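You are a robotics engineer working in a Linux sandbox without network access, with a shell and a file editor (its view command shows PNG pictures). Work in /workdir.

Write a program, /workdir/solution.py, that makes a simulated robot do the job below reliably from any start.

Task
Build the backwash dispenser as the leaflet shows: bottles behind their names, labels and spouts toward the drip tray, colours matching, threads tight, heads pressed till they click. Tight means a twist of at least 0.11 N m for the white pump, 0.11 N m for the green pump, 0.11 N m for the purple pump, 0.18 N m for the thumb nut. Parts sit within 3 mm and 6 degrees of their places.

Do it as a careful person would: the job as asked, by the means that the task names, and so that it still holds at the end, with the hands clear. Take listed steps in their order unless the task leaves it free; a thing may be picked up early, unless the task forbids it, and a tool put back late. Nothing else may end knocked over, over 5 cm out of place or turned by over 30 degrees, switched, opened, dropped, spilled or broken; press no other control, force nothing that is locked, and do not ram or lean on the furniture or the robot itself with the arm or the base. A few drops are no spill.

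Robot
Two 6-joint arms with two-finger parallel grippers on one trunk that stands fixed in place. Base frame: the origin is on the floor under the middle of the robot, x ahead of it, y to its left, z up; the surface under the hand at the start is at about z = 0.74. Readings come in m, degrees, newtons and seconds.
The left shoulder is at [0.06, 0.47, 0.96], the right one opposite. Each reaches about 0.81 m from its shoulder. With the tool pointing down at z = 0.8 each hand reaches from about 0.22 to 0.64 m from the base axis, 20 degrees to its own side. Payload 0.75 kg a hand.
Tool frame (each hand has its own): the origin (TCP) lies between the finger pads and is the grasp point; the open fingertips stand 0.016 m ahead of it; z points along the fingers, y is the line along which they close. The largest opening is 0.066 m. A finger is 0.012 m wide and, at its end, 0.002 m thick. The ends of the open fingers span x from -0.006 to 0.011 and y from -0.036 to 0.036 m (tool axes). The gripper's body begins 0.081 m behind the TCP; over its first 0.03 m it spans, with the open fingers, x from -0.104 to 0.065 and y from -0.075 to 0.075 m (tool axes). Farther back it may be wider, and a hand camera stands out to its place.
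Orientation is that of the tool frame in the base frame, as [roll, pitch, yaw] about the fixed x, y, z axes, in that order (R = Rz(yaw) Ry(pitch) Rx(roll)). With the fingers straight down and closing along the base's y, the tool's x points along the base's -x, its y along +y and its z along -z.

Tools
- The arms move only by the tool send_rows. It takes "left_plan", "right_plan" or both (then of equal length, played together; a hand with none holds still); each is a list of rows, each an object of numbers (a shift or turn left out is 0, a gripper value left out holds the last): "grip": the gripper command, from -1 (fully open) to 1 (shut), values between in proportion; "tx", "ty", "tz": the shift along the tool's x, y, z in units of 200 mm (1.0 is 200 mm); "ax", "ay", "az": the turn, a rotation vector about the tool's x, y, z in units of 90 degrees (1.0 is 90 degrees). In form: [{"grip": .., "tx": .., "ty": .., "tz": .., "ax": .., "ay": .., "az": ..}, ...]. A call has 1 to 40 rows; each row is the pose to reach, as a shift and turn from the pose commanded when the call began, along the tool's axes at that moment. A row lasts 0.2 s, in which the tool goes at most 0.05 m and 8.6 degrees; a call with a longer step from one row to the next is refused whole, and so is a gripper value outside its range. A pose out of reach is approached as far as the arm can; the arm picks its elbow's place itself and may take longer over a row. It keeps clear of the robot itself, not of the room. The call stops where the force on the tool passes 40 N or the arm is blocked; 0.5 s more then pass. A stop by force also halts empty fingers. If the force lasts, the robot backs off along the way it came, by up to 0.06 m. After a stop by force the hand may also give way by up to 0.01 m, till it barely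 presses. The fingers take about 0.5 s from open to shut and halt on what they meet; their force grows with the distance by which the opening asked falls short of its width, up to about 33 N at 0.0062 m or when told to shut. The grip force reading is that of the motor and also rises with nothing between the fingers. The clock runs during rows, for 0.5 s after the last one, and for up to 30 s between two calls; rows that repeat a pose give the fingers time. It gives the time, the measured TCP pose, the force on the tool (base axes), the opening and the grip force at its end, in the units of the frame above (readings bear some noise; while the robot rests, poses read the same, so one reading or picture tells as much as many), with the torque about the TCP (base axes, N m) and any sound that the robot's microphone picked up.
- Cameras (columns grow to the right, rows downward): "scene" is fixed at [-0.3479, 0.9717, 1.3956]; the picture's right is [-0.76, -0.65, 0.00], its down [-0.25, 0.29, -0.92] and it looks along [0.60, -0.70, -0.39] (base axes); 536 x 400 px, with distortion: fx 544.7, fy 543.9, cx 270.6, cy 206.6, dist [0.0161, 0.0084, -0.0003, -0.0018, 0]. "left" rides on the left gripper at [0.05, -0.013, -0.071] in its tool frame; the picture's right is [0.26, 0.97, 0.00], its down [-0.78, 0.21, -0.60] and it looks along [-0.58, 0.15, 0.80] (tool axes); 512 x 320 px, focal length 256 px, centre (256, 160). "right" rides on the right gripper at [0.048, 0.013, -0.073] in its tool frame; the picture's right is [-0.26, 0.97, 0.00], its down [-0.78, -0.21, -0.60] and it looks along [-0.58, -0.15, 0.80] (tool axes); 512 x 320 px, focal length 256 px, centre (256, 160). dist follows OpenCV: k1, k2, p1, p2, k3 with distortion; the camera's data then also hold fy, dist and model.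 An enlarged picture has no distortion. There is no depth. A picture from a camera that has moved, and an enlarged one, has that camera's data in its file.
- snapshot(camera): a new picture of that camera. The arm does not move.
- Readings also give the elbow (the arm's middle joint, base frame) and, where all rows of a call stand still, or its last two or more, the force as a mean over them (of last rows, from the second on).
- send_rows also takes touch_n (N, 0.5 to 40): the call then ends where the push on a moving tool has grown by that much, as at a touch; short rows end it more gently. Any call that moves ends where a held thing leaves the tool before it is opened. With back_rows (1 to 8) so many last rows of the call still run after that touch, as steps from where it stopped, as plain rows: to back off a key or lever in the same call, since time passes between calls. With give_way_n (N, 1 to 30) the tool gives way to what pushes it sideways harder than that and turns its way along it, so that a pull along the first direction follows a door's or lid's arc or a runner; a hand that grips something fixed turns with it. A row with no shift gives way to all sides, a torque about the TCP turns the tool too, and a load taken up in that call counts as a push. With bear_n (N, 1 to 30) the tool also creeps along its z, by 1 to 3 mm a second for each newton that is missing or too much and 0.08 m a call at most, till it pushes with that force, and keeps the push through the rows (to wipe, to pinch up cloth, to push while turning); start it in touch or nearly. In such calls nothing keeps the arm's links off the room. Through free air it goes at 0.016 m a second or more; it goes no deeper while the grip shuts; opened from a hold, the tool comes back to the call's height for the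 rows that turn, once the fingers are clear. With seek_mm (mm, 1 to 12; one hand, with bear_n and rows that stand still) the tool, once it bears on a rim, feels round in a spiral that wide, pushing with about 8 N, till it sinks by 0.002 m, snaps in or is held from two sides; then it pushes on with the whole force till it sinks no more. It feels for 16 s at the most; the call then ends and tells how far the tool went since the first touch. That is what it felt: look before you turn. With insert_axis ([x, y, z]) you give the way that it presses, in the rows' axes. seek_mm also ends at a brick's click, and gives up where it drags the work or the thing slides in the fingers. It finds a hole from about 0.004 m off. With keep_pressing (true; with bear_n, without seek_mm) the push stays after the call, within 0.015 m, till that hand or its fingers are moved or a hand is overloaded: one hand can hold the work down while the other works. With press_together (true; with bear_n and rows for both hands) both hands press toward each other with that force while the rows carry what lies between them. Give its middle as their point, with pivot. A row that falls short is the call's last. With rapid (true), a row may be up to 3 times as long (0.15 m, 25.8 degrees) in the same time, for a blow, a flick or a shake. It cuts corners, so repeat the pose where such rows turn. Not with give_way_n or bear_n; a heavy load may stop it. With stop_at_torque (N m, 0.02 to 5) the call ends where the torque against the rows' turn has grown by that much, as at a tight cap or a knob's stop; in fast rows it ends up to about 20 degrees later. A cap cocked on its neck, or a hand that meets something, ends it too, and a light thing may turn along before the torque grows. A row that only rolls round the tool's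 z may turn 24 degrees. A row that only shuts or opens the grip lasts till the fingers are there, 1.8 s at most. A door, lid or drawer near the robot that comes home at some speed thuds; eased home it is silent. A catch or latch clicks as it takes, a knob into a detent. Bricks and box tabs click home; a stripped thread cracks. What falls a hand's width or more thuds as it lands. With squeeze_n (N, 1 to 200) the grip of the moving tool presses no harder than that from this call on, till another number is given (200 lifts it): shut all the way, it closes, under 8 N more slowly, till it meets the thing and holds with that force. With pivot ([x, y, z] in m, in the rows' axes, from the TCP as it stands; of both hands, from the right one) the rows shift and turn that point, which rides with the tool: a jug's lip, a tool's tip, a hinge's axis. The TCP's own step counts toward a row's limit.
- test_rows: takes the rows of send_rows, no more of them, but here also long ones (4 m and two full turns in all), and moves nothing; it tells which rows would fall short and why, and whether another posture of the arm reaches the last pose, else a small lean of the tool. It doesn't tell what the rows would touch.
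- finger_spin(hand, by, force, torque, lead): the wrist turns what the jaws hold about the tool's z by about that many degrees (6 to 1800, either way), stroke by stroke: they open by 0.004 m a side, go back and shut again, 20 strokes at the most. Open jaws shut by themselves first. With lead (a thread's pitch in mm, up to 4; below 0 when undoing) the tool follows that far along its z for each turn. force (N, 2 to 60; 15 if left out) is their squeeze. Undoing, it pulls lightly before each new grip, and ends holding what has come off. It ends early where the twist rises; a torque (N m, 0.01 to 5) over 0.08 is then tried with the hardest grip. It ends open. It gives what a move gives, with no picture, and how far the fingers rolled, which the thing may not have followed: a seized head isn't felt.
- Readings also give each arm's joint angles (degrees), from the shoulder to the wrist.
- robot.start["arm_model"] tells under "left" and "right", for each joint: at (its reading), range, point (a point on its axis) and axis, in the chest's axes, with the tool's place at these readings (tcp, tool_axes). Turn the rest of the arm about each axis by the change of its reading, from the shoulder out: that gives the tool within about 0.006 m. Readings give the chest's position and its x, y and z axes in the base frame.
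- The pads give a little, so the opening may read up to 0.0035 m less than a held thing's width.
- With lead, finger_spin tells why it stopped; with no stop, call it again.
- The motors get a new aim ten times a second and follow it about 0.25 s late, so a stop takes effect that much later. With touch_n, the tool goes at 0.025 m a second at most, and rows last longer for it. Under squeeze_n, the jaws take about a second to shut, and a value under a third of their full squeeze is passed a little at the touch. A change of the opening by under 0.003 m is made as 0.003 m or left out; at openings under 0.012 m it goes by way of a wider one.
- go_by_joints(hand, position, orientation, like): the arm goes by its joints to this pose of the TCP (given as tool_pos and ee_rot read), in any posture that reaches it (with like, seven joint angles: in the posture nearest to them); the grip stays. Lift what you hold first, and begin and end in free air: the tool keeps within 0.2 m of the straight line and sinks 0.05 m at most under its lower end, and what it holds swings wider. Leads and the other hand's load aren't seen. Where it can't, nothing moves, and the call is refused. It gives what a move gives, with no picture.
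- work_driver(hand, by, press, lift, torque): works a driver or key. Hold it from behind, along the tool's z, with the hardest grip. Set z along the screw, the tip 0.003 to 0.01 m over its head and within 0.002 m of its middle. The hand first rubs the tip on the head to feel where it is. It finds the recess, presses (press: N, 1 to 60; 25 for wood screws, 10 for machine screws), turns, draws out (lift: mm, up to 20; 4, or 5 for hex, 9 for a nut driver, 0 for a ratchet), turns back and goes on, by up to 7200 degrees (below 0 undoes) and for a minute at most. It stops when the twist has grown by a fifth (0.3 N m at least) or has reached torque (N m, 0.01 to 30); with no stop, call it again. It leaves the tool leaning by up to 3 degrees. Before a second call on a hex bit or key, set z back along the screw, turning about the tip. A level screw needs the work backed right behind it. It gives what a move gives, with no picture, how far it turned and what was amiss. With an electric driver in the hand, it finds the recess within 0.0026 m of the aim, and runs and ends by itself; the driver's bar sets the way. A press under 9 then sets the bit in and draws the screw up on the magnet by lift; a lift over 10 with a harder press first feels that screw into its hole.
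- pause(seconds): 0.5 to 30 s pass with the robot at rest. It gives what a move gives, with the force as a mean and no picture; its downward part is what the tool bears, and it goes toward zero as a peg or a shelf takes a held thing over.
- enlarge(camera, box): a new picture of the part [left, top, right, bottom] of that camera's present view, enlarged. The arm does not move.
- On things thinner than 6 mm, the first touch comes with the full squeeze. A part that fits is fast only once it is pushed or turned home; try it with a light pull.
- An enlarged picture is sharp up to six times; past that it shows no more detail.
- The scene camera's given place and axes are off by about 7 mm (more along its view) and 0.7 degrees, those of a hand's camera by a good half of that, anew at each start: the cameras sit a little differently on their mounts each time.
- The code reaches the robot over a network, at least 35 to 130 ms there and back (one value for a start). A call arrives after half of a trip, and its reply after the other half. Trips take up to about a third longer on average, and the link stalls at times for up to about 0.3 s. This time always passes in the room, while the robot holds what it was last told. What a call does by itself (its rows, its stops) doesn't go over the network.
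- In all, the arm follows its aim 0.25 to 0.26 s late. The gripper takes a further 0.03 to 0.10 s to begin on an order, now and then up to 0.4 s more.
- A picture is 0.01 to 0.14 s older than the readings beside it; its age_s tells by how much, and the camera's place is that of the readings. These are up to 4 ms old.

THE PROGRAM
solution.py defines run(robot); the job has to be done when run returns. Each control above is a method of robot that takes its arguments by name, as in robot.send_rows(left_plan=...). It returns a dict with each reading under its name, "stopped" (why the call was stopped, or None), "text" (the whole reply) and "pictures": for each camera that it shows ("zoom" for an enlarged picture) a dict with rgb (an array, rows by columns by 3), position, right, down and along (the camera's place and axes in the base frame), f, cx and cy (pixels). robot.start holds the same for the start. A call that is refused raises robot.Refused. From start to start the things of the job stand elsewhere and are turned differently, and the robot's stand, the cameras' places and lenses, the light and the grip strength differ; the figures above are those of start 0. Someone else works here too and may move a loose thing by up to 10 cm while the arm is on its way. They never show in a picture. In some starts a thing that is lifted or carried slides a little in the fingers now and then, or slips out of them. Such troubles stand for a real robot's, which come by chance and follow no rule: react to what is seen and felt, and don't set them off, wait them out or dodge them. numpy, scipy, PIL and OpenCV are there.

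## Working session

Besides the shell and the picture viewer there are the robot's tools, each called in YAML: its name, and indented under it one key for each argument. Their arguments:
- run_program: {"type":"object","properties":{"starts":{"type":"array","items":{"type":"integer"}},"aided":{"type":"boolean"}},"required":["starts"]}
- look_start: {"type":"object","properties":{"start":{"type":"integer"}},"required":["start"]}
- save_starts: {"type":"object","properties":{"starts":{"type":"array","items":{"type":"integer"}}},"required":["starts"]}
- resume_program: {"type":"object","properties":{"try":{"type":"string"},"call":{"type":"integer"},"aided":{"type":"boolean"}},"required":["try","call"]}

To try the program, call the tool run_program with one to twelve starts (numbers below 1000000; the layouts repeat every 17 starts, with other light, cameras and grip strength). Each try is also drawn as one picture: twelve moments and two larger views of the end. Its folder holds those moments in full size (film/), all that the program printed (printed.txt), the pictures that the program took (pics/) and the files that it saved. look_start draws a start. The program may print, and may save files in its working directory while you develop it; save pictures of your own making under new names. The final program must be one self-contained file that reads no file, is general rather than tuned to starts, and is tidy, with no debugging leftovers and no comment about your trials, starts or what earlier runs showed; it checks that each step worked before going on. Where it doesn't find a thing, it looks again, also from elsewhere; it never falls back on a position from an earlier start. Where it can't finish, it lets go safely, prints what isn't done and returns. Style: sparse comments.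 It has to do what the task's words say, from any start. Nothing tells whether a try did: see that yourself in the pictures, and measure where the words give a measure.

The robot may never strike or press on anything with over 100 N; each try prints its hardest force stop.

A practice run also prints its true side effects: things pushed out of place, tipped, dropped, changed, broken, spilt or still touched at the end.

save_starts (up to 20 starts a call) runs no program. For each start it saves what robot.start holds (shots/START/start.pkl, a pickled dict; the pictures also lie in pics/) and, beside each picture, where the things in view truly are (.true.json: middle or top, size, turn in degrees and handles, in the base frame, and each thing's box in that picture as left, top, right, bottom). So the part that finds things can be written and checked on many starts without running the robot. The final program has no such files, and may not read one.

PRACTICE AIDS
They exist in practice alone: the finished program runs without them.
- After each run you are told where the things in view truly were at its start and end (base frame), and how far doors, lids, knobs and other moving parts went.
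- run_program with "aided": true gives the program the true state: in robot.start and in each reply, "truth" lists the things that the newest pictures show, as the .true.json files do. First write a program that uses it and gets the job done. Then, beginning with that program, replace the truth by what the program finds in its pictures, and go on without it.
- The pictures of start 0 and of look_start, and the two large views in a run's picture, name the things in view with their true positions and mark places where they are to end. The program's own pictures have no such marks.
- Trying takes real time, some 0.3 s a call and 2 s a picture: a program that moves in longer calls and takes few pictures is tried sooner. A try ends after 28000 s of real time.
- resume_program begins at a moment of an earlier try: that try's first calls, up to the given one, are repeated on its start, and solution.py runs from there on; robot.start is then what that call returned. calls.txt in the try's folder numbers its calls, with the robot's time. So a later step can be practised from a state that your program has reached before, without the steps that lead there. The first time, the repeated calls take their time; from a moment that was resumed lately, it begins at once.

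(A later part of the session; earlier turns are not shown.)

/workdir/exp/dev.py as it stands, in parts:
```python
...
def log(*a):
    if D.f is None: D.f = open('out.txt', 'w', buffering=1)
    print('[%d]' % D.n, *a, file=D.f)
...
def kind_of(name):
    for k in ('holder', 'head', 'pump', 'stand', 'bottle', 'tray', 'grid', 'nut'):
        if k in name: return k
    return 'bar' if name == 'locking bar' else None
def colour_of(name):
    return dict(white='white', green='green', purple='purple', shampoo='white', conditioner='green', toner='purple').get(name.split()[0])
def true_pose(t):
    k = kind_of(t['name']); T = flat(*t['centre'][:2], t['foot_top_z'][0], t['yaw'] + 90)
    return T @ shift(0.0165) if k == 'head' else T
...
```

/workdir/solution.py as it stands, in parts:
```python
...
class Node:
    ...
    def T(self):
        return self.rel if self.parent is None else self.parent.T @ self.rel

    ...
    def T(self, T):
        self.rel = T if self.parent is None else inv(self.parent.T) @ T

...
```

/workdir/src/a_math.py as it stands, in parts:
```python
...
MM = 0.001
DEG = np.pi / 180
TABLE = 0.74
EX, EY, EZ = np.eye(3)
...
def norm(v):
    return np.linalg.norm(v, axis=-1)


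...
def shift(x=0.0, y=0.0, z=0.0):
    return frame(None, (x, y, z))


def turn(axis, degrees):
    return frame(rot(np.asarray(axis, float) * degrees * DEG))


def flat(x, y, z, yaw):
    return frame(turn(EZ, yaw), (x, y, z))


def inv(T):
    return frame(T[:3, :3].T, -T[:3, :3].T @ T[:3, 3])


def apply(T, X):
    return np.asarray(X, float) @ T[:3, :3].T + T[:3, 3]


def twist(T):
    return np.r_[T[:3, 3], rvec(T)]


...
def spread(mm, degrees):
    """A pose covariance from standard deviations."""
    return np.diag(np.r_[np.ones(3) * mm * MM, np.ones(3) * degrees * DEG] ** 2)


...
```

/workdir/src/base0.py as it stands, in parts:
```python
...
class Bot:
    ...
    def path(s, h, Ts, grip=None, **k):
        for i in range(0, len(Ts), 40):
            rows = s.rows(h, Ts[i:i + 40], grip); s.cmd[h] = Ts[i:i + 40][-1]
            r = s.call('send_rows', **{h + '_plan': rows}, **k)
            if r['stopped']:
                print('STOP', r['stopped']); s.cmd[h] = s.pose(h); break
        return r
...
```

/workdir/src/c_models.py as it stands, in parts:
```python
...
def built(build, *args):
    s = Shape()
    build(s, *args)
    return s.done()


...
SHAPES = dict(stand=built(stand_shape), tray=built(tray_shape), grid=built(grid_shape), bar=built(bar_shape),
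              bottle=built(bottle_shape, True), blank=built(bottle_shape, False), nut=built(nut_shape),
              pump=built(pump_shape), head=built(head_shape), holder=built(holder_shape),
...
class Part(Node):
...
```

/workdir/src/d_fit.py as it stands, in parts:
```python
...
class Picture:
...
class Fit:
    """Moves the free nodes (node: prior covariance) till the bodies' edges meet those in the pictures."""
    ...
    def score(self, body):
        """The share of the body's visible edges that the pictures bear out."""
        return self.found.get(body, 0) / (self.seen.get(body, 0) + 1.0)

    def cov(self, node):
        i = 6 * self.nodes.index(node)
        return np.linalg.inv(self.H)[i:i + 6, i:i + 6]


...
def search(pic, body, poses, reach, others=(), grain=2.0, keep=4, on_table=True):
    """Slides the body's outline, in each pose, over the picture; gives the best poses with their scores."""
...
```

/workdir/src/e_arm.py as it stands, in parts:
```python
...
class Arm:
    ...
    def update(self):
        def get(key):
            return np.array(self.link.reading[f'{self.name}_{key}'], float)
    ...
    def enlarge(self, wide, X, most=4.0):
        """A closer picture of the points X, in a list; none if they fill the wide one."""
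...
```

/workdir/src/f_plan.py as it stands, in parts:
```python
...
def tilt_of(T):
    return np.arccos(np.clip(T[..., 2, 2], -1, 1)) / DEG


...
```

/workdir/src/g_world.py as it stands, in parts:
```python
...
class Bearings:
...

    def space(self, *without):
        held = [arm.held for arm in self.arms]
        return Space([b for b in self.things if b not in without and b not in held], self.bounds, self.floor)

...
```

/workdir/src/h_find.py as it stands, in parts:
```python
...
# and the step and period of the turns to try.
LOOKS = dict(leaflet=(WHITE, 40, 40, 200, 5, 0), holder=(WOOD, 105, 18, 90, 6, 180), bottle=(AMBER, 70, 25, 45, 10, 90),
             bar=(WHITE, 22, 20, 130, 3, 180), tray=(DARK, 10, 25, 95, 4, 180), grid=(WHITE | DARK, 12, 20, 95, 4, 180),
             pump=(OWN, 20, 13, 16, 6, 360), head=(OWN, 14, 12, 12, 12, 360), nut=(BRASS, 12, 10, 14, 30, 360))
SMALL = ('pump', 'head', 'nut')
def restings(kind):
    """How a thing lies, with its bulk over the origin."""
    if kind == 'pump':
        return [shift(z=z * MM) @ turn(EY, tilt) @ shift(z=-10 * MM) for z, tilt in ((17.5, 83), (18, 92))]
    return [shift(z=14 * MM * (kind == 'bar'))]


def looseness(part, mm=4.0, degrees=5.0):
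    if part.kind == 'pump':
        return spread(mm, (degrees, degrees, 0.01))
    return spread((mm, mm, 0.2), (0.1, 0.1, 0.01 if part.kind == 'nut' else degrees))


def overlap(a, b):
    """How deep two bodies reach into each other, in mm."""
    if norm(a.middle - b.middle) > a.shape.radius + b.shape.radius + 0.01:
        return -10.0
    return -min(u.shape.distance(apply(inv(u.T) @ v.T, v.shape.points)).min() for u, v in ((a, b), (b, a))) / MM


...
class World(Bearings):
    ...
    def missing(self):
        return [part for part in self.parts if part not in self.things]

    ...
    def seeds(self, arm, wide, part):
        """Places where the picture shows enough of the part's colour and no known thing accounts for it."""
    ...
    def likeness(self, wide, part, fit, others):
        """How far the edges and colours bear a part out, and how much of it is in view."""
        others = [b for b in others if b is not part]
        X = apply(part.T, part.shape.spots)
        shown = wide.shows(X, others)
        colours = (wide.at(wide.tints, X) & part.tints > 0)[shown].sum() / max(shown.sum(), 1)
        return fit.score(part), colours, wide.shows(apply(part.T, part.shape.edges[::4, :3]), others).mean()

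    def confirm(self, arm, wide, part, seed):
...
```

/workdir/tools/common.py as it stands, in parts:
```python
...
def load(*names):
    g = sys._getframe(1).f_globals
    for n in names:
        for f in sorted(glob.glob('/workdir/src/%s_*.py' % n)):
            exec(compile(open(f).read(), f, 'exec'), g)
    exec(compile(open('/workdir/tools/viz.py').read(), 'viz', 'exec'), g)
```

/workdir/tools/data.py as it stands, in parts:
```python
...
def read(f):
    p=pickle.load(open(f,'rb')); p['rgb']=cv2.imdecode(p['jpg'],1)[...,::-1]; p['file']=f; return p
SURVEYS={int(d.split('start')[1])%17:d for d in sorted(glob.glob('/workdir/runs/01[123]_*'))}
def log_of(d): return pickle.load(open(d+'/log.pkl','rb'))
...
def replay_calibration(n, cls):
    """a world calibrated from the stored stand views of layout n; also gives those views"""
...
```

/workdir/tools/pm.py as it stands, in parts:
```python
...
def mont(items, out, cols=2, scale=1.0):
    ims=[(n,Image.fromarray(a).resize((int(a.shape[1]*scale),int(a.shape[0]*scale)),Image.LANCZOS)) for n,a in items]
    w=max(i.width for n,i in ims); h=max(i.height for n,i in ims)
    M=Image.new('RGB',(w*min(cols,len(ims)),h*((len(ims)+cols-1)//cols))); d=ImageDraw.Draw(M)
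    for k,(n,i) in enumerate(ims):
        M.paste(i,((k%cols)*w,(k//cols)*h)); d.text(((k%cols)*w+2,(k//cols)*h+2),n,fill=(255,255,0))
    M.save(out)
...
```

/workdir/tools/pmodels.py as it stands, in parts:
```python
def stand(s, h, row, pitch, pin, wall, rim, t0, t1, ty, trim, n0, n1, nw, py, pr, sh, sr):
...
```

```bash
cd /workdir && cat exp/dev.py exp/e6.py tools/build.sh tools/common.py tools/data.py tools/w.py tmp/m18.py
```

```text
# ======================================================================== DEV HARNESS
import pickle, sys, time, traceback, os
np.set_printoptions(precision=2, suppress=True, linewidth=200)
cv2.setNumThreads(1)
class D: f = None; n = 0; truth = {}; calls = []; w = None; t0 = 0; save = True
def log(*a):
    if D.f is None: D.f = open('out.txt', 'w', buffering=1)
    print('[%d]' % D.n, *a, file=D.f)
def ps(T): return '%s yaw %.1f tilt %.1f' % ((T[:3, 3] / MM).round(1), yaw_of(T), tilt_of(T))
def tw(d): return '%s mm %s deg' % ((d[:3] / MM).round(2), (d[3:] / DEG).round(2))
def kind_of(name):
    for k in ('holder', 'head', 'pump', 'stand', 'bottle', 'tray', 'grid', 'nut'):
        if k in name: return k
    return 'bar' if name == 'locking bar' else None
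def colour_of(name):
    return dict(white='white', green='green', purple='purple', shampoo='white', conditioner='green', toner='purple').get(name.split()[0])
def true_pose(t):
    k = kind_of(t['name']); T = flat(*t['centre'][:2], t['foot_top_z'][0], t['yaw'] + 90)
    return T @ shift(0.0165) if k == 'head' else T
def note_truth(L):
    for t in L or []:
        key = t['name']
        if 'nut' in key:
            old = [k for k in D.truth if 'nut' in k and norm(np.subtract(D.truth[k]['centre'], t['centre'])) < 0.02]
            key = old[0] if old else 'thumb nut %d' % len(D.truth)
        D.truth[key] = dict(t, n=D.n)
_call = Link.call
def call(self, name, **a):
    D.n += 1
    r = _call(self, name, **a)
    note_truth(r.get('truth'))
    D.calls.append(dict(n=D.n, name=name, opt={k: (len(v) if 'plan' in k else v) for k, v in a.items()}, **{k: v for k, v in r.items() if k not in ('pictures', 'truth')}))
    if r.get('stopped') or r.get('sound'): log('   *', name, r.get('stopped'), r.get('sound'))
    return r
Link.call = call
def state():
    return [(b.kind, b.colour, b.T) for b in D.w.things]
_picture = Arm.picture
def picture(self, box=None):
    p = _picture(self, box); p.n = D.n
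    if D.save:
        pickle.dump(dict(jpg=cv2.imencode('.jpg', p.rgb[..., ::-1], [cv2.IMWRITE_JPEG_QUALITY, 97, cv2.IMWRITE_JPEG_SAMPLING_FACTOR, cv2.IMWRITE_JPEG_SAMPLING_FACTOR_444])[1], f=p.f, cx=p.centre[0] + .5, cy=p.centre[1] + .5, box=box,
            arm=self.name, q=self.q, gap=self.gap, H=self.hand.T, mount=self.camera.rel, things=state(), truth=self.link.reading.get('truth'),
            held=self.held and D.w.things.index(self.held)), open('p%05d%s.pkl' % (D.n, 'w' if box is None else 'z'), 'wb'))
    return p
Arm.picture = picture
def spy(cls, name, show=lambda r, *a, **k: r):
    f = getattr(cls, name)
    def g(*a, **k):
        r = f(*a, **k); log(name, show(r, *a, **k)); return r
    setattr(cls, name, g)
def guarded(main):
    def run(robot):
        D.t0 = time.time(); note_truth(robot.start.get('truth'))
        try: main(robot)
        except Exception: log(traceback.format_exc()); print(traceback.format_exc()[-400:])
        log('end: real %.0f s, cpu %.0f s, clock %s' % (time.time() - D.t0, time.process_time(), D.calls and D.calls[-1].get('clock')))
        pickle.dump(dict(calls=D.calls, truth=D.truth), open('log.pkl', 'wb'))
    return run
spy(Bearings, 'fit_camera', lambda r, w, arm: (arm, r, tw(twist(arm.camera.rel))))
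spy(Bearings, 'sight_stand', lambda r, w, arm, *a: (r, arm, arm.q.round(), ps(w.stand.T), arm.errors))
@guarded
def run(robot):
    w = D.w = Bearings(robot)
    w.calibrate()
    for arm, q, H, W in w.sightings: log(arm, tw(twist(inv(w.stand.T @ H) @ arm.pose(q))))
    log(D.truth['dispenser stand'])
    X = apply(w.stand.T, [(x, y, 0.012) for x in np.arange(-.26, .3, .03) for y in np.arange(-.6, .61, .03)])
    wt = np.ones(len(X))
    for arm in w.arms[::-1]:
        for k in range(6):
            w.things = [w.stand, w.leaflet] + [Part(kind_of(t['name']), true_pose(t)) for t in D.truth.values() if kind_of(t['name']) in ('holder', 'bottle')]
            targets = apply(w.stand.T, [(x, y * arm.side, 0) for x in (-.15, 0, .15) for y in (0.05, .25, .45)])
            mine = apply(inv(w.stand.T), X)[:, 1] * arm.side > -0.1
            g, q = w.vantage(arm, X, wt * mine, targets, (0.33,), w.things)
            w.go(arm, q); wide = arm.picture()
            c = wide.local(X); wt *= 1 - 0.8 * arm.sees(c) * ~hidden(arm.camera.p, X, w.things) * np.minimum(.33 / norm(c), 1) ** 2
            log('view', arm, g, q.round(), wt.mean())
            for i in range(3):
                for j in range(3): arm.picture([i * 168, j * 105, i * 168 + 176, j * 105 + 110])
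#!/bin/bash
# build.sh            -> final solution.py
# build.sh x.py ...   -> sources + dev harness + experiment files
cd /workdir
if [ $# = 0 ]; then cat src/[a-z]_*.py > solution.py; else cat src/[a-z]_*.py exp/dev.py "$@" > solution.py; fi
python -c "import ast;ast.parse(open('solution.py').read())" && wc -l solution.py
import pickle, glob, sys, os, time
sys.path.insert(0,'/workdir/tools')
from pm import mont
def load(*names):
    g = sys._getframe(1).f_globals
    for n in names:
        for f in sorted(glob.glob('/workdir/src/%s_*.py' % n)):
            exec(compile(open(f).read(), f, 'exec'), g)
    exec(compile(open('/workdir/tools/viz.py').read(), 'viz', 'exec'), g)
"""exec after load(): access to dev runs"""
_d=open('/workdir/exp/dev.py').read()
exec(_d[_d.index('def ps('):_d.index('def note_truth')])
exec(open('/workdir/tools/fake.py').read())
cv2.setNumThreads(1)
def read(f):
    p=pickle.load(open(f,'rb')); p['rgb']=cv2.imdecode(p['jpg'],1)[...,::-1]; p['file']=f; return p
SURVEYS={int(d.split('start')[1])%17:d for d in sorted(glob.glob('/workdir/runs/01[123]_*'))}
def log_of(d): return pickle.load(open(d+'/log.pkl','rb'))
def true_parts(d, pumps=False):
    return [Part(kind_of(t['name']),true_pose(t),colour_of(t['name'])) for t in log_of(d)['truth'].values() if abs(t['centre'][1])<0.68 and kind_of(t['name']) not in (None,) + (() if pumps else ('pump',))]
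def big_of(f):
    """the tour view f stitched from its 3x3 tiles, as picture data"""
    k=int(f[-10:-5]); p=read(f); Z=[read(f[:-10]+'%05dz.pkl'%(k+1+i)) for i in range(9)]; K=3
    big=np.zeros((320*K,512*K,3),np.uint8)
    for z in Z:
        s=p['f']*K/z['f']; M=np.array([[s,0,p['cx']*K-.5-s*(z['cx']-.5)],[0,s,p['cy']*K-.5-s*(z['cy']-.5)]])
        im=cv2.warpAffine(z['rgb'],M,big.shape[1::-1],flags=cv2.INTER_CUBIC,borderMode=cv2.BORDER_REPLICATE); l,t,r,b=np.array(z['box'])*K; A=im[t:b,l:r]
        B=p['rgb'][t//K:b//K,l//K:r//K]; a=cv2.resize(A,B.shape[1::-1],interpolation=cv2.INTER_AREA); m=(a.max(2)<250)&(B.mean(2)>.7*np.percentile(B.mean(2),95))
        big[t:b,l:r]=np.clip(A*(np.median(B[m]/(a[m]+.5),axis=0) if m.sum()>20 else B.mean()/a.mean()),0,255)
    return dict(p,rgb=big,f=p['f']*K,cx=p['cx']*K,cy=p['cy']*K)
def replay_calibration(n, cls):
    """a world calibrated from the stored stand views of layout n; also gives those views"""
    d=SURVEYS[n]; w=cls(FakeRobot(n)); ns=[int(l[1:l.index(']')]) for l in open(d+'/out.txt') if 'sight_stand' in l]; views=[]; cache='/workdir/tmp/cal%d.pkl'%n
    for a in w.arms: a.update=lambda a=a: setattr(a.hand,'rel',a.pose(a.q))
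    for k in ns:
        z=glob.glob(d+'/p%05dz.pkl'%k); p=read(d+'/p%05dw.pkl'%(k-len(z))); a=w.arms[p['arm']=='right']; views.append(p)
        a.q=p['q']; a.update(); a.camera.rel=p['mount']; a.enlarge=lambda *x:[Picture(read(f),a.camera) for f in z]
        if not os.path.exists(cache): w.sight_stand(a,Picture(p,a.camera),30 if w.sightings else 120)
        del a.enlarge
    if not os.path.exists(cache): pickle.dump((w.stand.T,[(a.errors,a.casts) for a in w.arms]),open(cache,'wb'))
    w.stand.T,E=pickle.load(open(cache,'rb')); w.bench=w.stand.T
    for a,e in zip(w.arms,E): a.errors,a.casts=e
    return w,views
def stage(w,f):
    """makes the arm's camera show the stored tour view f"""
    p=read(f); a=w.arms[p['arm']=='right']; a.q=p['q']; a.fix=np.zeros(6); a.update(); big=[]
    def call(name,camera,box=None):
        if box is None: return dict(pictures={camera:p})
        if not big: big.append(big_of(f))
        l,t,r,b=box; s=512/(r-l); M=np.array([[s/3,0,(0.5/3-l)*s-.5],[0,s/3,(0.5/3-t)*s-.5]])
        return dict(pictures=dict(zoom=dict(rgb=cv2.warpAffine(cv2.GaussianBlur(big[0]['rgb'],(0,0),max(.3,1.2/s)),M,(512,320),flags=cv2.INTER_CUBIC),f=p['f']*s,cx=(p['cx']-l)*s,cy=(p['cy']-t)*s)))
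    w.link.call=call; return a
"""w.py cols scale gamma overlay globs...: montage of dev pictures -> tmp/a.png"""
import sys; sys.path.insert(0,'/workdir/tools')
from common import *; load(*'abcdef')
def read(f):
    p=pickle.load(open(f,'rb')); p['rgb']=cv2.imdecode(p['jpg'],1)[...,::-1]; return p
if __name__=='__main__':
    cols,k,g,over=int(sys.argv[1]),float(sys.argv[2]),float(sys.argv[3]),int(sys.argv[4]); ims=[]
    for f in [f for a in sys.argv[5:] for f in sorted(glob.glob(a))]:
        p=read(f); pic=Picture(p,Node(p['H']@p['mount']))
        B=[Part(a,T,c) for a,c,T in p['things']] if over else []
        ims.append((f[5:-4],draw(pic,B,[Node(p['H'],None,finger_shape(round(float(p['gap'])),0.8))],k,g)))
    mont(ims,'/workdir/tmp/a.png',cols)
import sys; sys.path.insert(0,'tools')
from common import *; load(*'abcdefgh'); exec(open('tools/data.py').read())
rec=[]
for n in map(int,sys.argv[2:]):
    w,_=replay_calibration(n,World); d=SURVEYS[n]; T=list(log_of(d)['truth'].values()); t0=time.time()
    fixT=w.stand.T@inv(true_pose([t for t in T if 'dispenser stand' in t['name']][0]))
    for t in T:
        if t['name']=='leaflet': w.leaflet.T=fixT@flat(*t['centre'][:2],TABLE,t['yaw']+90)@shift(-.0965)
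    def confirm(arm,wide,part,seed):
        w.note=None; ok=World.confirm(w,arm,wide,part,seed)
        if w.note:
            e=min(norm((apply(fixT,t['centre'])-part.middle)[:2]) for t in T if kind_of(t['name'])==part.kind and part.colour in(None,colour_of(t['name'])))/MM
            u=np.clip(wide.project(part.middle).astype(int),60,wide.size-60)
            rec.append((n,repr(part),part.kind,bool(ok),e,np.array(w.note),draw(wide,[part],w.things+[arm.fingers],2)[2*u[1]-120:2*u[1]+120,2*u[0]-120:2*u[0]+120].copy()))
        return ok
    w.confirm=confirm; cnt=[]
    for f in sorted(glob.glob(d+'/p*w.pkl'))[-12:]:
        a=stage(w,f); w.discover(a,a.picture()); cnt.append(len(w.missing()))
    print(n,cnt,w.missing(),'wrong',[(r[1],round(r[4])) for r in rec if r[0]==n and r[3] and r[4]>9],'%.0f s'%(time.time()-t0),flush=True)
    pickle.dump([(b.kind,b.colour,b.T) for b in w.things],open('tmp/things%d.pkl'%n,'wb'))
pickle.dump(rec,open('tmp/rec%s.pkl'%sys.argv[1],'wb'))
```

View /workdir/start0/pics/000_scene.png

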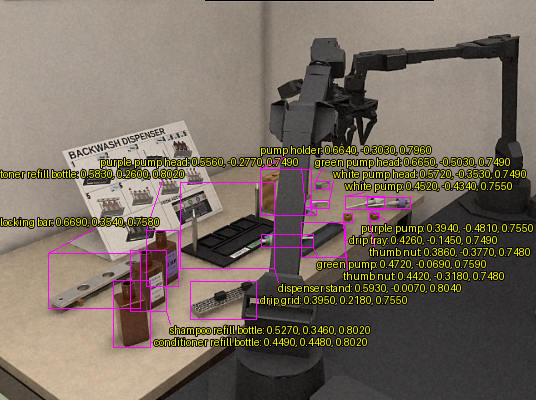

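```bash
cd /workdir && ls runs | tail -30; ls runs/011_start0 | head -20; cat tools/viz.py tools/fake.py tools/pm.py tools/plot.py; python - <<'E'
import pickle
L=pickle.load(open('runs/011_start0/log.pkl','rb'))
for k,v in L['truth'].items(): print(k,{a:b for a,b in v.items() if a not in('name',)})
print(L['calls'][5])
E
```

```text
005_start9
006_start0
006_start1
006_start12
006_start13
006_start15
006_start16
006_start6
006_start7
007_start2
008_start2
009_start16
010_start6
011_start6
012_start17
012_start18
012_start19
012_start20
012_start21
012_start22
012_start24
012_start25
012_start26
012_start27
012_start28
012_start29
013_start30
013_start31
013_start32
013_start33
np.set_printoptions(precision=2, suppress=True, linewidth=170)
def cam_of(p): return frame(Rotation.from_matrix(np.c_[p['right'], p['down'], p['along']]).as_matrix(), p['position'])
def draw(pic, bodies, others=(), k=2, gain=1.0):
    im = cv2.resize((255*(pic.rgb/255.)**(1/gain)).astype(np.uint8), None, fx=k, fy=k, interpolation=cv2.INTER_CUBIC)
    for b in bodies:
        t = Track(pic, b, list(others) + list(bodies), 1.5)
        if not len(t.local): continue
        hit = t.match(0.35)[4] > 0.25
        for u, h in zip(t.u, hit):
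            cv2.circle(im, tuple(int(round(v)) for v in ((u + .5) * k - .5) * 16), 14, (0, 255, 0) if h else (255, 0, 0), -1, cv2.LINE_AA, 4)
    return im
def ortho(pic, T, xr, yr, res=0.2, grid=10, gain=1.0):
    xs = np.arange(xr[0], xr[1], res); ys = np.arange(yr[1], yr[0], -res)
    X = np.stack([*np.meshgrid(xs, ys), np.zeros((len(ys), len(xs)))], -1) * MM
    im = sample((255*(pic.rgb/255.)**(1/gain)).astype(np.uint8), pic.project(apply(T, X)))
    for x in range(int(np.ceil(xr[0] / grid)) * grid, int(xr[1]), grid):
        for y in range(int(np.ceil(yr[0] / grid)) * grid, int(yr[1]), grid):
            cv2.drawMarker(im, (round((x - xr[0]) / res), round((yr[1] - y) / res)), (255, 0, 0) if x and y else (0, 255, 255), cv2.MARKER_CROSS, 4)
        cv2.putText(im, str(x), (round((x - xr[0]) / res) - 8, im.shape[0] - 3), 0, 0.3, (0, 0, 255))
    for y in range(int(np.ceil(yr[0] / grid)) * grid, int(yr[1]), grid):
        cv2.putText(im, str(y), (0, round((yr[1] - y) / res) + 3), 0, 0.3, (0, 0, 255))
    return im
import json
class FakeRobot:
    class Refused(Exception): pass
    def __init__(s, n): s.start = pickle.load(open('/workdir/shots/%d/start.pkl' % n, 'rb'))
def truth_of(n):
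    T = {}
    for f in glob.glob('/workdir/shots/%d/pics/*.true.json' % n):
        for t in json.load(open(f))['things']: T[t['name'], tuple(t['centre'])] = t
    for rec in pickle.load(open('/workdir/tools/views.pkl', 'rb')):
        if rec['dir'].endswith('start%d' % n):
            for t in rec['truth']:
                if 'nut' in t['name'] or t['name'] not in [k[0] for k in T]: T[t['name'], tuple(t['centre'])] = t
    return list(T.values())
import sys, pickle, numpy as np
from PIL import Image, ImageDraw
def mont(items, out, cols=2, scale=1.0):
    ims=[(n,Image.fromarray(a).resize((int(a.shape[1]*scale),int(a.shape[0]*scale)),Image.LANCZOS)) for n,a in items]
    w=max(i.width for n,i in ims); h=max(i.height for n,i in ims)
    M=Image.new('RGB',(w*min(cols,len(ims)),h*((len(ims)+cols-1)//cols))); d=ImageDraw.Draw(M)
    for k,(n,i) in enumerate(ims):
        M.paste(i,((k%cols)*w,(k//cols)*h)); d.text(((k%cols)*w+2,(k//cols)*h+2),n,fill=(255,255,0))
    M.save(out)
if __name__=='__main__':
    mont([(f[-34:],pickle.load(open(f,'rb'))['rgb']) for f in sys.argv[4:]],sys.argv[1],int(sys.argv[2]),float(sys.argv[3]))
import numpy as np, cv2
def plot(panels, out='tmp/a.png', w=600, h=150, cols=2):
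    ims=[]
    for name,ys in panels:
        im=np.full((h,w,3),255,np.uint8); lo=min(np.min(y) for y in ys); hi=max(np.max(y) for y in ys)+1e-9
        for y,c in zip(ys,[(200,0,0),(0,0,220),(0,150,0),(0,0,0),(0,160,200),(200,0,200)]):
            P=np.c_[np.linspace(5,w-5,len(y)),h-5-(np.array(y)-lo)/(hi-lo)*(h-20)].astype(np.int32); cv2.polylines(im,[P],False,c,1,cv2.LINE_AA)
            for p in P: cv2.circle(im,tuple(map(int,p)),1,c,-1)
        cv2.putText(im,'%s [%.2f %.2f]'%(name,lo,hi),(3,11),0,0.4,(0,0,0)); cv2.rectangle(im,(0,0),(w-1,h-1),(180,)*3); ims.append(im)
    while len(ims)%cols: ims.append(ims[0]*0)
    cv2.imwrite(out,np.vstack([np.hstack(ims[i:i+cols]) for i in range(0,len(ims),cols)]))ls: cannot access 'runs/011_start0': No such file or directory
Traceback (most recent call last):
  File "<stdin>", line 2, in <module>
FileNotFoundError: [Errno 2] No such file or directory: 'runs/011_start0/log.pkl'
```

```bash
cd /workdir && python - <<'E'
import pickle
L=pickle.load(open('runs/012_start17/log.pkl','rb'))
for k,v in L['truth'].items(): print(k,{a:b for a,b in v.items() if a not in('name',)})
print(L['calls'][5])
E
cat runs/012_start17/out.txt | cut -c1-200 | tail -30
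```

```text
shampoo refill bottle {'centre': [0.527, 0.346, 0.802], 'size': [0.052, 0.052, 0.124], 'yaw': -87.0, 'tilt': 0, 'foot_top_z': [0.74, 0.864], 'n': 175}
conditioner refill bottle {'centre': [0.449, 0.448, 0.802], 'size': [0.052, 0.052, 0.124], 'yaw': 71.0, 'tilt': 0, 'foot_top_z': [0.74, 0.864], 'n': 175}
toner refill bottle {'centre': [0.583, 0.26, 0.802], 'size': [0.052, 0.052, 0.124], 'yaw': -82.0, 'tilt': 0, 'foot_top_z': [0.74, 0.864], 'n': 175}
locking bar {'centre': [0.669, 0.354, 0.758], 'size': [0.288, 0.042, 0.008], 'yaw': -84.0, 'tilt': 0, 'foot_top_z': [0.754, 0.762], 'n': 175}
drip tray {'centre': [0.426, -0.145, 0.749], 'size': [0.21, 0.046, 0.018], 'yaw': -87.0, 'tilt': 0, 'foot_top_z': [0.74, 0.758], 'n': 175}
drip grid {'centre': [0.395, 0.218, 0.755], 'size': [0.202, 0.038, 0.03], 'yaw': -103.0, 'tilt': 0, 'foot_top_z': [0.74, 0.77], 'n': 175}
white pump {'centre': [0.452, -0.434, 0.755], 'size': [0.034, 0.034, 0.139], 'yaw': 64.0, 'tilt': 88, 'foot_top_z': [0.735, 0.775], 'n': 175}
white pump head {'centre': [0.572, -0.353, 0.749], 'size': [0.026, 0.059, 0.019], 'yaw': -44.0, 'tilt': 0, 'foot_top_z': [0.74, 0.759], 'n': 175}
green pump {'centre': [0.472, -0.069, 0.759], 'size': [0.034, 0.034, 0.139], 'yaw': 120.0, 'tilt': 93, 'foot_top_z': [0.736, 0.782], 'n': 175}
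green pump head {'centre': [0.665, -0.503, 0.749], 'size': [0.026, 0.059, 0.019], 'yaw': -13.0, 'tilt': 0, 'foot_top_z': [0.74, 0.759], 'n': 175}
purple pump {'centre': [0.394, -0.481, 0.755], 'size': [0.034, 0.034, 0.139], 'yaw': 49.0, 'tilt': 88, 'foot_top_z': [0.735, 0.775], 'n': 175}
purple pump head {'centre': [0.556, -0.277, 0.749], 'size': [0.026, 0.059, 0.019], 'yaw': -96.0, 'tilt': 0, 'foot_top_z': [0.74, 0.759], 'n': 175}
thumb nut 12 {'centre': [0.386, -0.377, 0.748], 'size': [0.027, 0.027, 0.017], 'yaw': -159.0, 'tilt': 0, 'foot_top_z': [0.74, 0.757], 'n': 175}
thumb nut 13 {'centre': [0.442, -0.318, 0.748], 'size': [0.027, 0.027, 0.017], 'yaw': -112.0, 'tilt': 0, 'foot_top_z': [0.74, 0.757], 'n': 175}
pump holder {'centre': [0.664, -0.303, 0.796], 'size': [0.19, 0.07, 0.113], 'yaw': -87.0, 'tilt': 0, 'foot_top_z': [0.74, 0.853], 'n': 108}
large hot roller {'centre': [0.447, 0.927, 0.758], 'size': [0.037, 0.037, 0.062], 'yaw': -87.0, 'tilt': 90, 'foot_top_z': [0.74, 0.777], 'n': 1}
medium hot roller {'centre': [0.541, 0.932, 0.755], 'size': [0.031, 0.031, 0.062], 'yaw': -87.0, 'tilt': 90, 'foot_top_z': [0.74, 0.771], 'n': 1}
dispenser stand {'centre': [0.593, -0.007, 0.804], 'size': [0.292, 0.152, 0.128], 'yaw': -87.0, 'tilt': 0, 'foot_top_z': [0.74, 0.868], 'n': 131}
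bar rest {'centre': [0.669, 0.354, 0.747], 'size': [0.21, 0.06, 0.014], 'yaw': -84.0, 'tilt': 0, 'foot_top_z': [0.74, 0.754], 'n': 175}
leaflet {'centre': [0.856, 0.086, 0.873], 'size': [0.42, 0.193, 0.265], 'yaw': -87.0, 'tilt': 0, 'foot_top_z': [0.74, 1.005], 'n': 153}
{'n': 6, 'name': 'snapshot', 'opt': {'camera': 'left'}, 'stopped': None, 'text': 'taken', 'taken': ''}
[30] fit_camera (right, np.float64(0.953778262321853), '[ 49.32   9.17 -71.95] mm [-25.98 -33.68 101.  ] deg')
[32] sight_stand (True, right, array([22., 39., 59., 45., 75., 35.]), '[595.5  -9.  740. ] yaw 3.1 tilt 0.0', array([ 0.93, -0.95,  2.39, -2.41, -3.31, -0.28,  0.3 ,  0.06,  0.13]))
[34] sight_stand (True, right, array([ 50.,  25.,  81., -11.,  33., 143.]), '[597.9  -7.2 740. ] yaw 3.4 tilt 0.0', array([ 0.82,  0.29,  0.36, -2.62, -2.18,  0.19, -0.26, -0.24,  0.04]))
[37] sight_stand (True, right, array([  29.,   31.,   66.,   10.,   49., -145.]), '[597.7  -7.3 740. ] yaw 3.4 tilt 0.0', array([ 0.85,  0.24,  0.43, -2.46, -2.24,  0.18, -0.12, -0.16,  0.21]))
[39] sight_stand (True, right, array([ 55.,  41.,  50., -33.,  83., -54.]), '[598.2  -6.4 740. ] yaw 3.4 tilt 0.0', array([ 0.91,  0.5 ,  0.  , -2.6 , -2.06,  0.44, -0.42, -0.29,  0.19]))
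[42] sight_stand (True, right, array([ 51.,  18., 101., -72.,  26., -96.]), '[598.4  -6.1 740. ] yaw 3.4 tilt 0.0', array([ 0.9 ,  0.59, -0.15, -2.58, -1.96,  0.42, -0.33, -0.43,  0.18]))
[42] left [-0.44 -0.97 -0.69] mm [-0.18  0.16 -0.15] deg
[42] left [ 0.37  0.56 -0.55] mm [-0.09  0.57 -0.01] deg
[42] left [ 0.32 -0.15 -0.12] mm [0.26 0.18 0.03] deg
[42] left [ 0.93  1.01 -0.28] mm [ 0.1  -0.23  0.17] deg
[42] left [-0.69  0.12 -0.5 ] mm [ 0.1   0.05 -0.07] deg
[42] right [-0.26 -0.1  -1.1 ] mm [0.17 0.24 0.19] deg
[42] right [ 0.31  1.07 -0.87] mm [0.49 0.27 0.26] deg
[42] right [ 1.19  0.43 -0.27] mm [-0.16  0.1   0.02] deg
[42] right [-0.77 -1.53 -1.9 ] mm [-0.45  0.29 -0.39] deg
[42] right [ 0.4  -0.35  0.21] mm [ 0.09 -0.11 -0.06] deg
[42] {'name': 'dispenser stand', 'centre': [0.593, -0.007, 0.804], 'size': [0.292, 0.152, 0.128], 'yaw': -87.0, 'tilt': 0, 'foot_top_z': [0.74, 0.868], 'n': 42}
[44] view right 122.58819486051627 [  8.  -1. 109. -20.  71. -71.] 0.8682558804755165
[55] view right 85.12020487313126 [ 39.  -6. 120. -23.  63. -33.] 0.7751020797036536
[66] view right 64.53982362409351 [  22.   47.   53.  -49.   60. -144.] 0.7030082348834175
[77] view right 44.362606037621305 [  41.   33.   64.  -19.   55. -127.] 0.6441194666964801
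[88] view right 26.565307446983365 [ 13.  27.  71. -26.  83. -68.] 0.6162252208365048
[99] view right 20.06236211595953 [ 56.  16.  99. -17.  76.  67.] 0.5935884627263229
[111] view left 109.63170506381424 [  6.   1. 106.  -9.  86.  12.] 0.4795800695829624
[122] view left 74.89911203769213 [-50.  39.  53.   8. 107. -52.] 0.39730991742727145
[133] view left 57.82942436506085 [-27.  36.  72.  57.  56. 136.] 0.32823720773127973
[144] view left 28.80825509888964 [-24.  39.  46.  14.  91.  98.] 0.29646998880136977
[155] view left 18.672887817620484 [ 9. 15. 90.  0. 66. 99.] 0.2767716220129672
[166] view left 13.619385600123872 [ -7. -29. 140.  18.  50.  72.] 0.26178433881111846
[175] end: real 110 s, cpu 10 s, clock None
```

```bash
cd /workdir && cat > tmp/m20.py <<'E'
import sys; sys.path.insert(0,'tools')
from common import *; load(*'abcdefgh'); exec(open('tools/data.py').read())
ims=[]
for n in range(17):
    w,views=replay_calibration(n,World); d=SURVEYS[n]; T=list(log_of(d)['truth'].values()); t0=time.time()
    S=true_pose([t for t in T if 'dispenser stand' in t['name']][0])
    fixT=w.stand.T@inv(S)
    t=[t for t in T if t['name']=='leaflet'][0]; L=fixT@flat(*t['centre'][:2],TABLE,t['yaw']+90)@shift(-.0965)
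    first={}; moved=set()
    for f in sorted(glob.glob(d+'/p*w.pkl')):
        for t in pickle.load(open(f,'rb'))['truth'] or []:
            if 'nut' in t['name']: continue
            if norm(np.subtract(first.setdefault(t['name'],t['centre']),t['centre']))>.003: moved.add(t['name'])
    out=[]
    for p in views:
        a=w.arms[p['arm']=='right']; a.q=p['q']; a.update(); wide=Picture(p,a.camera)
        probe=Part('leaflet',np.eye(4)); others=[a.fingers,w.stand]
        poses=[w.stand.T@shift(x,y) for x in (.1,.15,.2,.25) for y in np.arange(-.18,.19,.06)]
        best=(0,0,0,0)
        for sc,probe.T in search(wide,probe,poses,35,others,6,2):
            for span in (16,8,4): fit=Fit([wide],[probe],{probe:spread((20,20,2),(.3,.3,3))},others,span)
            best=max(best,(round(fit.score(probe),2),round(fit.seen.get(probe,0)),round(np.sqrt(fit.cov(probe)[1,1])/MM,1),round(norm(probe.p-L[:3,3])/MM)))
        out.append(tuple(map(float,best)))
    print(n,(twist(inv(w.stand.T)@L)[[0,1,5]]/(MM,MM,DEG)).round(),moved,sorted(out)[::-1][:6],'%.0fs'%(time.time()-t0))
E
python tmp/m20.py
```

```text
0 [171.  79.  -0.] set() [(0.99, 80.0, 0.6, 1.0), (0.99, 78.0, 0.5, 5.0), (0.98, 74.0, 0.5, 2.0), (0.97, 112.0, 0.4, 4.0), (0.96, 86.0, 1.6, 3.0), (0.96, 42.0, 0.6, 4.0)] 1s
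1 [197.  48.  -7.] set() [(0.98, 58.0, 1.1, 5.0), (0.98, 52.0, 0.8, 4.0), (0.98, 50.0, 1.4, 5.0), (0.97, 49.0, 0.7, 2.0), (0.92, 53.0, 0.6, 4.0), (0.81, 20.0, 20.0, 257.0)] 1s
2 [168.  -1.  -0.] set() [(0.99, 97.0, 0.5, 2.0), (0.99, 80.0, 2.2, 7.0), (0.98, 54.0, 0.6, 5.0), (0.97, 126.0, 0.6, 3.0), (0.97, 32.0, 1.5, 1.0), (0.96, 50.0, 1.5, 3.0)] 1s
3 [144. -74.  10.] set() [(0.81, 83.0, 2.3, 17.0), (0.74, 49.0, 0.6, 13.0), (0.63, 28.0, 1.6, 6.0), (0.61, 106.0, 0.7, 30.0), (0.53, 58.0, 0.8, 218.0), (0.52, 29.0, 2.6, 57.0)] 1s
4 [182.  -1.  -5.] set() [(0.98, 61.0, 0.6, 5.0), (0.98, 53.0, 0.7, 5.0), (0.97, 33.0, 2.8, 4.0), (0.95, 92.0, 0.4, 4.0), (0.95, 19.0, 20.0, 30.0), (0.92, 134.0, 0.6, 5.0)] 1s
5 [187.  -6.  -4.] set() [(0.99, 93.0, 0.8, 7.0), (0.98, 95.0, 0.6, 3.0), (0.98, 56.0, 0.9, 6.0), (0.98, 54.0, 0.7, 5.0), (0.98, 47.0, 1.4, 4.0), (0.98, 44.0, 2.5, 5.0)] 1s
6 [188.  71.  11.] set() [(0.99, 69.0, 0.6, 4.0), (0.98, 55.0, 1.9, 6.0), (0.98, 53.0, 0.7, 4.0), (0.97, 38.0, 1.0, 3.0), (0.97, 34.0, 0.7, 4.0), (0.86, 78.0, 0.8, 12.0)] 1s
7 [177. 127.  -9.] set() [(0.99, 88.0, 0.7, 3.0), (0.97, 46.0, 0.9, 5.0), (0.97, 35.0, 1.2, 6.0), (0.68, 26.0, 2.6, 249.0), (0.65, 89.0, 0.9, 49.0), (0.53, 45.0, 0.6, 4.0)] 1s
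8 [168.   1.  -0.] set() [(0.98, 60.0, 0.5, 3.0), (0.97, 31.0, 2.4, 5.0), (0.97, 28.0, 1.0, 4.0), (0.96, 115.0, 0.4, 3.0), (0.95, 106.0, 1.3, 2.0), (0.93, 49.0, 2.9, 17.0)] 1sTraceback (most recent call last):
  File "/workdir/tmp/m20.py", line 8, in <module>
    t=[t for t in T if t['name']=='leaflet'][0]; L=fixT@flat(*t['centre'][:2],TABLE,t['yaw']+90)@shift(-.0965)
      ~~~~~~~~~~~~~~~~~~~~~~~~~~~~~~~~~~~~~~^^^
IndexError: list index out of range
```

```bash
cd /workdir && cat > tmp/m21.py <<'E'
import sys; sys.path.insert(0,'tools')
from common import *; load(*'abcdefgh'); exec(open('tools/data.py').read())
for n in range(17):
    T=list(log_of(SURVEYS[n])['truth'].values()); th=pickle.load(open('tmp/things%d.pkl'%n,'rb'))
    s=''
    for t in T:
        if kind_of(t['name'])=='pump':
            m=[P for k,c,P in th if k=='pump' and c==colour_of(t['name'])]
            s+=' | %s %d'%(t['centre'],t['tilt'])+(' fit z%.0f t%.0f'%((apply(m[0],(0,0,.01))[2]-TABLE)/MM,tilt_of(m[0])) if m else '')
    print(n,s)
E
python tmp/m21.py
```

```text
0  | [0.452, -0.434, 0.755] 88 fit z16 t86 | [0.472, -0.069, 0.759] 93 fit z14 t94 | [0.394, -0.481, 0.755] 88 fit z16 t84
1  | [0.421, -0.257, 0.752] 82 fit z19 t83 | [0.442, 0.061, 0.761] 90 fit z17 t91 | [0.742, -0.227, 0.759] 76 fit z17 t101
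2  | [0.41, -0.349, 0.752] 82 fit z14 t82 | [0.383, -0.25, 0.752] 82 fit z13 t81 | [0.646, -0.273, 0.756] 89 fit z15 t89
3  | [0.601, -0.5, 0.752] 82 fit z18 t81 | [0.339, -0.456, 0.752] 82 fit z19 t80 | [0.276, -0.436, 0.755] 88 fit z15 t87
4  | [0.338, -0.335, 0.755] 88 fit z17 t87 | [0.613, -0.471, 0.752] 82 fit z16 t81 | [0.648, -0.263, 0.755] 88 fit z17 t89
5  | [0.656, -0.515, 0.755] 88 fit z16 t87 | [0.645, 0.09, 0.755] 88 fit z15 t87 | [0.408, -0.001, 0.755] 88 fit z14 t87
6  | [0.704, -0.206, 0.752] 82 fit z16 t81 | [0.533, -0.29, 0.759] 76 fit z18 t80 | [0.331, -0.396, 0.755] 88 fit z18 t86
7  | [0.292, -0.336, 0.755] 88 fit z15 t87 | [0.294, -0.016, 0.751] 79 fit z17 t78 | [0.695, -0.298, 0.752] 82 fit z17 t83
8  | [0.422, -0.133, 0.762] 74 fit z30 t74 | [0.497, -0.377, 0.752] 82 fit z16 t82 | [0.679, -0.058, 0.752] 82 fit z17 t81
9  | [0.412, -0.337, 0.755] 88 fit z16 t87 | [0.294, -0.184, 0.749] 76 fit z20 t78 | [0.63, -0.149, 0.759] 76
10  | [0.418, -0.053, 0.76] 93 fit z18 t93 | [0.308, -0.247, 0.755] 88 fit z14 t87 | [0.708, -0.241, 0.752] 82 fit z15 t82
11  | [0.748, -0.465, 0.752] 82 fit z16 t82 | [0.349, -0.365, 0.749] 77 fit z19 t75 | [0.407, -0.483, 0.759] 92 fit z13 t92
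12  | [0.381, -0.292, 0.756] 90 fit z18 t89 | [0.408, -0.354, 0.752] 82 fit z20 t83 | [0.748, -0.24, 0.755] 88 fit z15 t87
13  | [0.62, -0.375, 0.752] 82 fit z15 t82 | [0.335, -0.095, 0.76] 94 fit z17 t93 | [0.411, -0.102, 0.755] 88 fit z16 t89
14  | [0.477, -0.366, 0.755] 88 fit z15 t87 | [0.53, -0.455, 0.755] 88 fit z14 t86 | [0.62, -0.455, 0.755] 88 fit z17 t87
15  | [0.248, -0.345, 0.755] 88 fit z17 t86 | [0.67, -0.33, 0.755] 88 fit z17 t85 | [0.379, -0.171, 0.767] 94 fit z21 t93
16  | [0.354, -0.334, 0.752] 82 fit z15 t81 | [0.688, -0.222, 0.752] 82 fit z15 t81 | [0.468, -0.465, 0.753] 84 fit z16 t82
```

```bash
cd /workdir && python - <<'E'
import re
s=open('src/h_find.py').read()
s=s.replace("""LOOKS = dict(leaflet=(WHITE, 40, 40, 200, 5, 0), holder=""","""LOOKS = dict(holder=""")
s=s.replace("""for z, tilt in ((17.5, 83), (18, 92))]
    return [shift(z=14 * MM * (kind == 'bar'))]""","""
                for z, tilt in ((17, 83), (17, 91), (17, 101), (29, 76))]
    return [shift(z=z * MM) for z in ((14, 0) if kind == 'bar' else (0,))]""").replace("shift(z=-10 * MM) \n","shift(z=-10 * MM)\n")
i=s.index("    def confirm(")
s=s[:i]+'''    def locate(self, arm, wide, part, poses, reach):
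        """Tries the poses, each slid by up to some mm, and keeps the best if the pictures bear it out."""
        others, hand, home = [b for b in self.bodies() if b is not part], arm.hand.rel, part.T
        found = search(wide, part, poses, reach, others, 2 if part.kind in SMALL else 4, 3)
        found = [T for score, T in found if score > max(0.3, found[0][0] - 0.08)]
        if not found:
            return False
        pics = arm.enlarge(wide, np.vstack([apply(T, part.shape.corners) for T in found])) or [wide]
        if part.kind not in SMALL:
            step = 1.5 * MM / part.shape.radius / DEG
            poses = [T @ turn(EZ, k * step) for T in found for k in range(-4, 5)]
            found = [T for _, T in search(pics[0], part, poses, 9, others, 1.2, 4)]
        best = 0, home
        for part.T in found:
            for span in (6, 2.5):
                fit = Fit(pics, [part], {part: looseness(part), arm.hand: spread(2.5, 0.3)}, others, span, {arm.hand: hand})
            edges, colours, shown = self.note = self.likeness(wide, part, fit, others)
            part.T, arm.hand.rel = shift(*(hand - arm.hand.rel)[:2, 3]) @ part.T, hand
            if edges > 0.74 and colours > 0.35 and shown > 0.55 and max(overlap(part, b) for b in self.solids(part)) < 7:
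                best = max(best, (edges + 0.3 * colours, part.T), key=lambda b: b[0])
        part.T = best[1]
        return best[0] > 0

    def solids(self, part):
        return [b for b in self.things if b is not part and b.kind not in ('leaflet', 'rest')]

    def discover(self, arm, wide):
        failed = set()
        for part in self.missing():
            _, _, _, reach, step, period = LOOKS[part.kind]
            if repr(part) in failed:
                continue
            for seed in self.seeds(arm, wide, part):
                poses = [flat(*seed[:2], TABLE, yaw) @ T for T in restings(part.kind) for yaw in range(0, period, step)]
                if self.locate(arm, wide, part, poses, reach):
                    self.things.append(part)
                    break
            else:
                failed.add(repr(part))
'''
s=s.replace("nut=(BRASS, 12, 10, 14, 30, 360)","nut=(BRASS, 12, 10, 14, 360, 360)")
open('src/h_find.py','w').write(s)
s=open('src/g_world.py').read()
s=s.replace('''    def space(self, *without):''','''    def bodies(self):
        return self.things + [arm.fingers for arm in self.arms]

    def space(self, *without):''')
open('src/g_world.py','w').write(s)
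s=open('src/c_models.py').read()
s=s.replace("bottle=built(bottle_shape, True), blank=built(bottle_shape, False)","bottle=built(bottle_shape, False), labelled=built(bottle_shape, True)")
open('src/c_models.py','w').write(s)
s=open('tmp/m18.py').read()
s=s.replace("def confirm(arm,wide,part,seed):","def confirm(arm,wide,part,*a):").replace("World.confirm(w,arm,wide,part,seed)","World.locate(w,arm,wide,part,*a)").replace("w.confirm=confirm","w.locate=confirm")
open('tmp/m18.py','w').write(s)
E
(python tmp/m18.py a 0 1 2 3 4 5 6 7 8 & python tmp/m18.py b 9 10 11 12 13 14 15 16; wait) 2>&1 | sort -n
```

```text
0 [8, 6, 6, 6, 6, 5, 1, 1, 1, 0, 0, 0] [] wrong [] 12 s
1 [10, 6, 4, 4, 4, 4, 3, 1, 1, 0, 0, 0] [] wrong [('nut', 13), ('purple pump', 20), ('purple head', 15), ('green head', 14), ('white head', 17), ('nut', 10), ('green pump', 9), ('white pump', 10), ('holder', 12), ('grid', 17)] 13 s
2 [7, 6, 6, 6, 6, 5, 2, 0, 0, 0, 0, 0] [] wrong [] 12 s
3 [10, 7, 5, 5, 5, 4, 2, 2, 2, 1, 0, 0] [] wrong [] 13 s
4 [9, 8, 5, 5, 5, 5, 2, 1, 1, 0, 0, 0] [] wrong [('tray', 10), ('bottle', 9)] 15 s
5 [10, 6, 5, 4, 4, 4, 3, 1, 1, 1, 1, 0] [] wrong [] 17 s
6 [9, 8, 6, 5, 5, 5, 4, 4, 2, 2, 1, 0] [] wrong [('white pump', 11)] 18 s
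7 [8, 6, 5, 5, 4, 4, 1, 0, 0, 0, 0, 0] [] wrong [('bar', 63)] 14 s
8 [7, 7, 7, 6, 5, 5, 3, 2, 1, 0, 0, 0] [] wrong [] 17 s
9 [7, 7, 5, 5, 4, 4, 2, 2, 1, 1, 1, 1] [purple pump] wrong [('bar', 65)] 9 s
10 [7, 6, 6, 6, 5, 5, 3, 3, 1, 0, 0, 0] [] wrong [('bar', 71)] 16 s
11 [9, 6, 6, 5, 5, 5, 2, 1, 1, 1, 0, 0] [] wrong [] 13 s
12 [6, 5, 3, 3, 3, 3, 2, 1, 1, 1, 1, 1] [bottle] wrong [] 11 s
13 [9, 6, 5, 5, 5, 5, 2, 0, 0, 0, 0, 0] [] wrong [('tray', 17), ('grid', 69)] 15 s
14 [9, 5, 5, 4, 4, 4, 1, 0, 0, 0, 0, 0] [] wrong [('tray', 15)] 16 s
15 [11, 5, 5, 5, 5, 4, 3, 1, 1, 0, 0, 0] [] wrong [] 16 s
16 [9, 6, 6, 5, 5, 5, 4, 1, 1, 0, 0, 0] [] wrong [('green head', 11)] 15 s
```

```bash
cd /workdir && cat > tmp/m19.py <<'E'
import sys; sys.path.insert(0,'tools')
from common import *; import numpy as np
R=pickle.load(open('tmp/reca.pkl','rb'))+pickle.load(open('tmp/recb.pkl','rb'))
S=[r for r in R if r[3] and r[4]>12 and r[2] in('bar','tray','grid')]+[r for r in R if (r[0],r[1]) in((9,'purple pump'),(12,'bottle')) and not r[3] and r[4]<30][:8]
mont([('%d %s %d e%.0f %s'%(r[0],r[1],r[3],r[4],r[5].round(2)),r[6]) for r in S],'tmp/a.png',5)
for k in('holder','bottle','bar','tray','grid'):
    print(k,sorted(round(float(r[5][0]),2) for r in R if r[2]==k and r[3] and r[4]<12))
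E
python tmp/m19.py
```

```text
holder [0.47, 0.53, 0.56, 0.68, 0.7, 0.91, 0.92, 0.93, 0.93, 0.95, 0.95, 0.96, 0.96, 0.97, 0.97, 0.97]
bottle [0.35, 0.38, 0.39, 0.44, 0.52, 0.55, 0.55, 0.59, 0.61, 0.62, 0.62, 0.64, 0.69, 0.73, 0.73, 0.75, 0.76, 0.77, 0.81, 0.82, 0.82, 0.82, 0.83, 0.83, 0.85, 0.87, 0.89, 0.89, 0.9, 0.91, 0.92, 0.92, 0.92, 0.93, 0.94, 0.94, 0.94, 0.95, 0.95, 0.96, 0.96, 0.96, 0.96, 0.97, 0.97, 0.97, 0.97, 0.97, 0.97, 0.98]
bar [0.64, 0.69, 0.87, 0.87, 0.93, 0.93, 0.94, 0.94, 0.94, 0.96, 0.96, 0.96, 0.96, 0.98]
tray [0.71, 0.74, 0.75, 0.75, 0.81, 0.83, 0.83, 0.88, 0.89, 0.91, 0.91, 0.94, 0.96, 0.97, 0.98]
grid [0.64, 0.68, 0.76, 0.8, 0.84, 0.88, 0.9, 0.92, 0.95, 0.95, 0.97, 0.97, 0.97, 0.97, 0.98]
```

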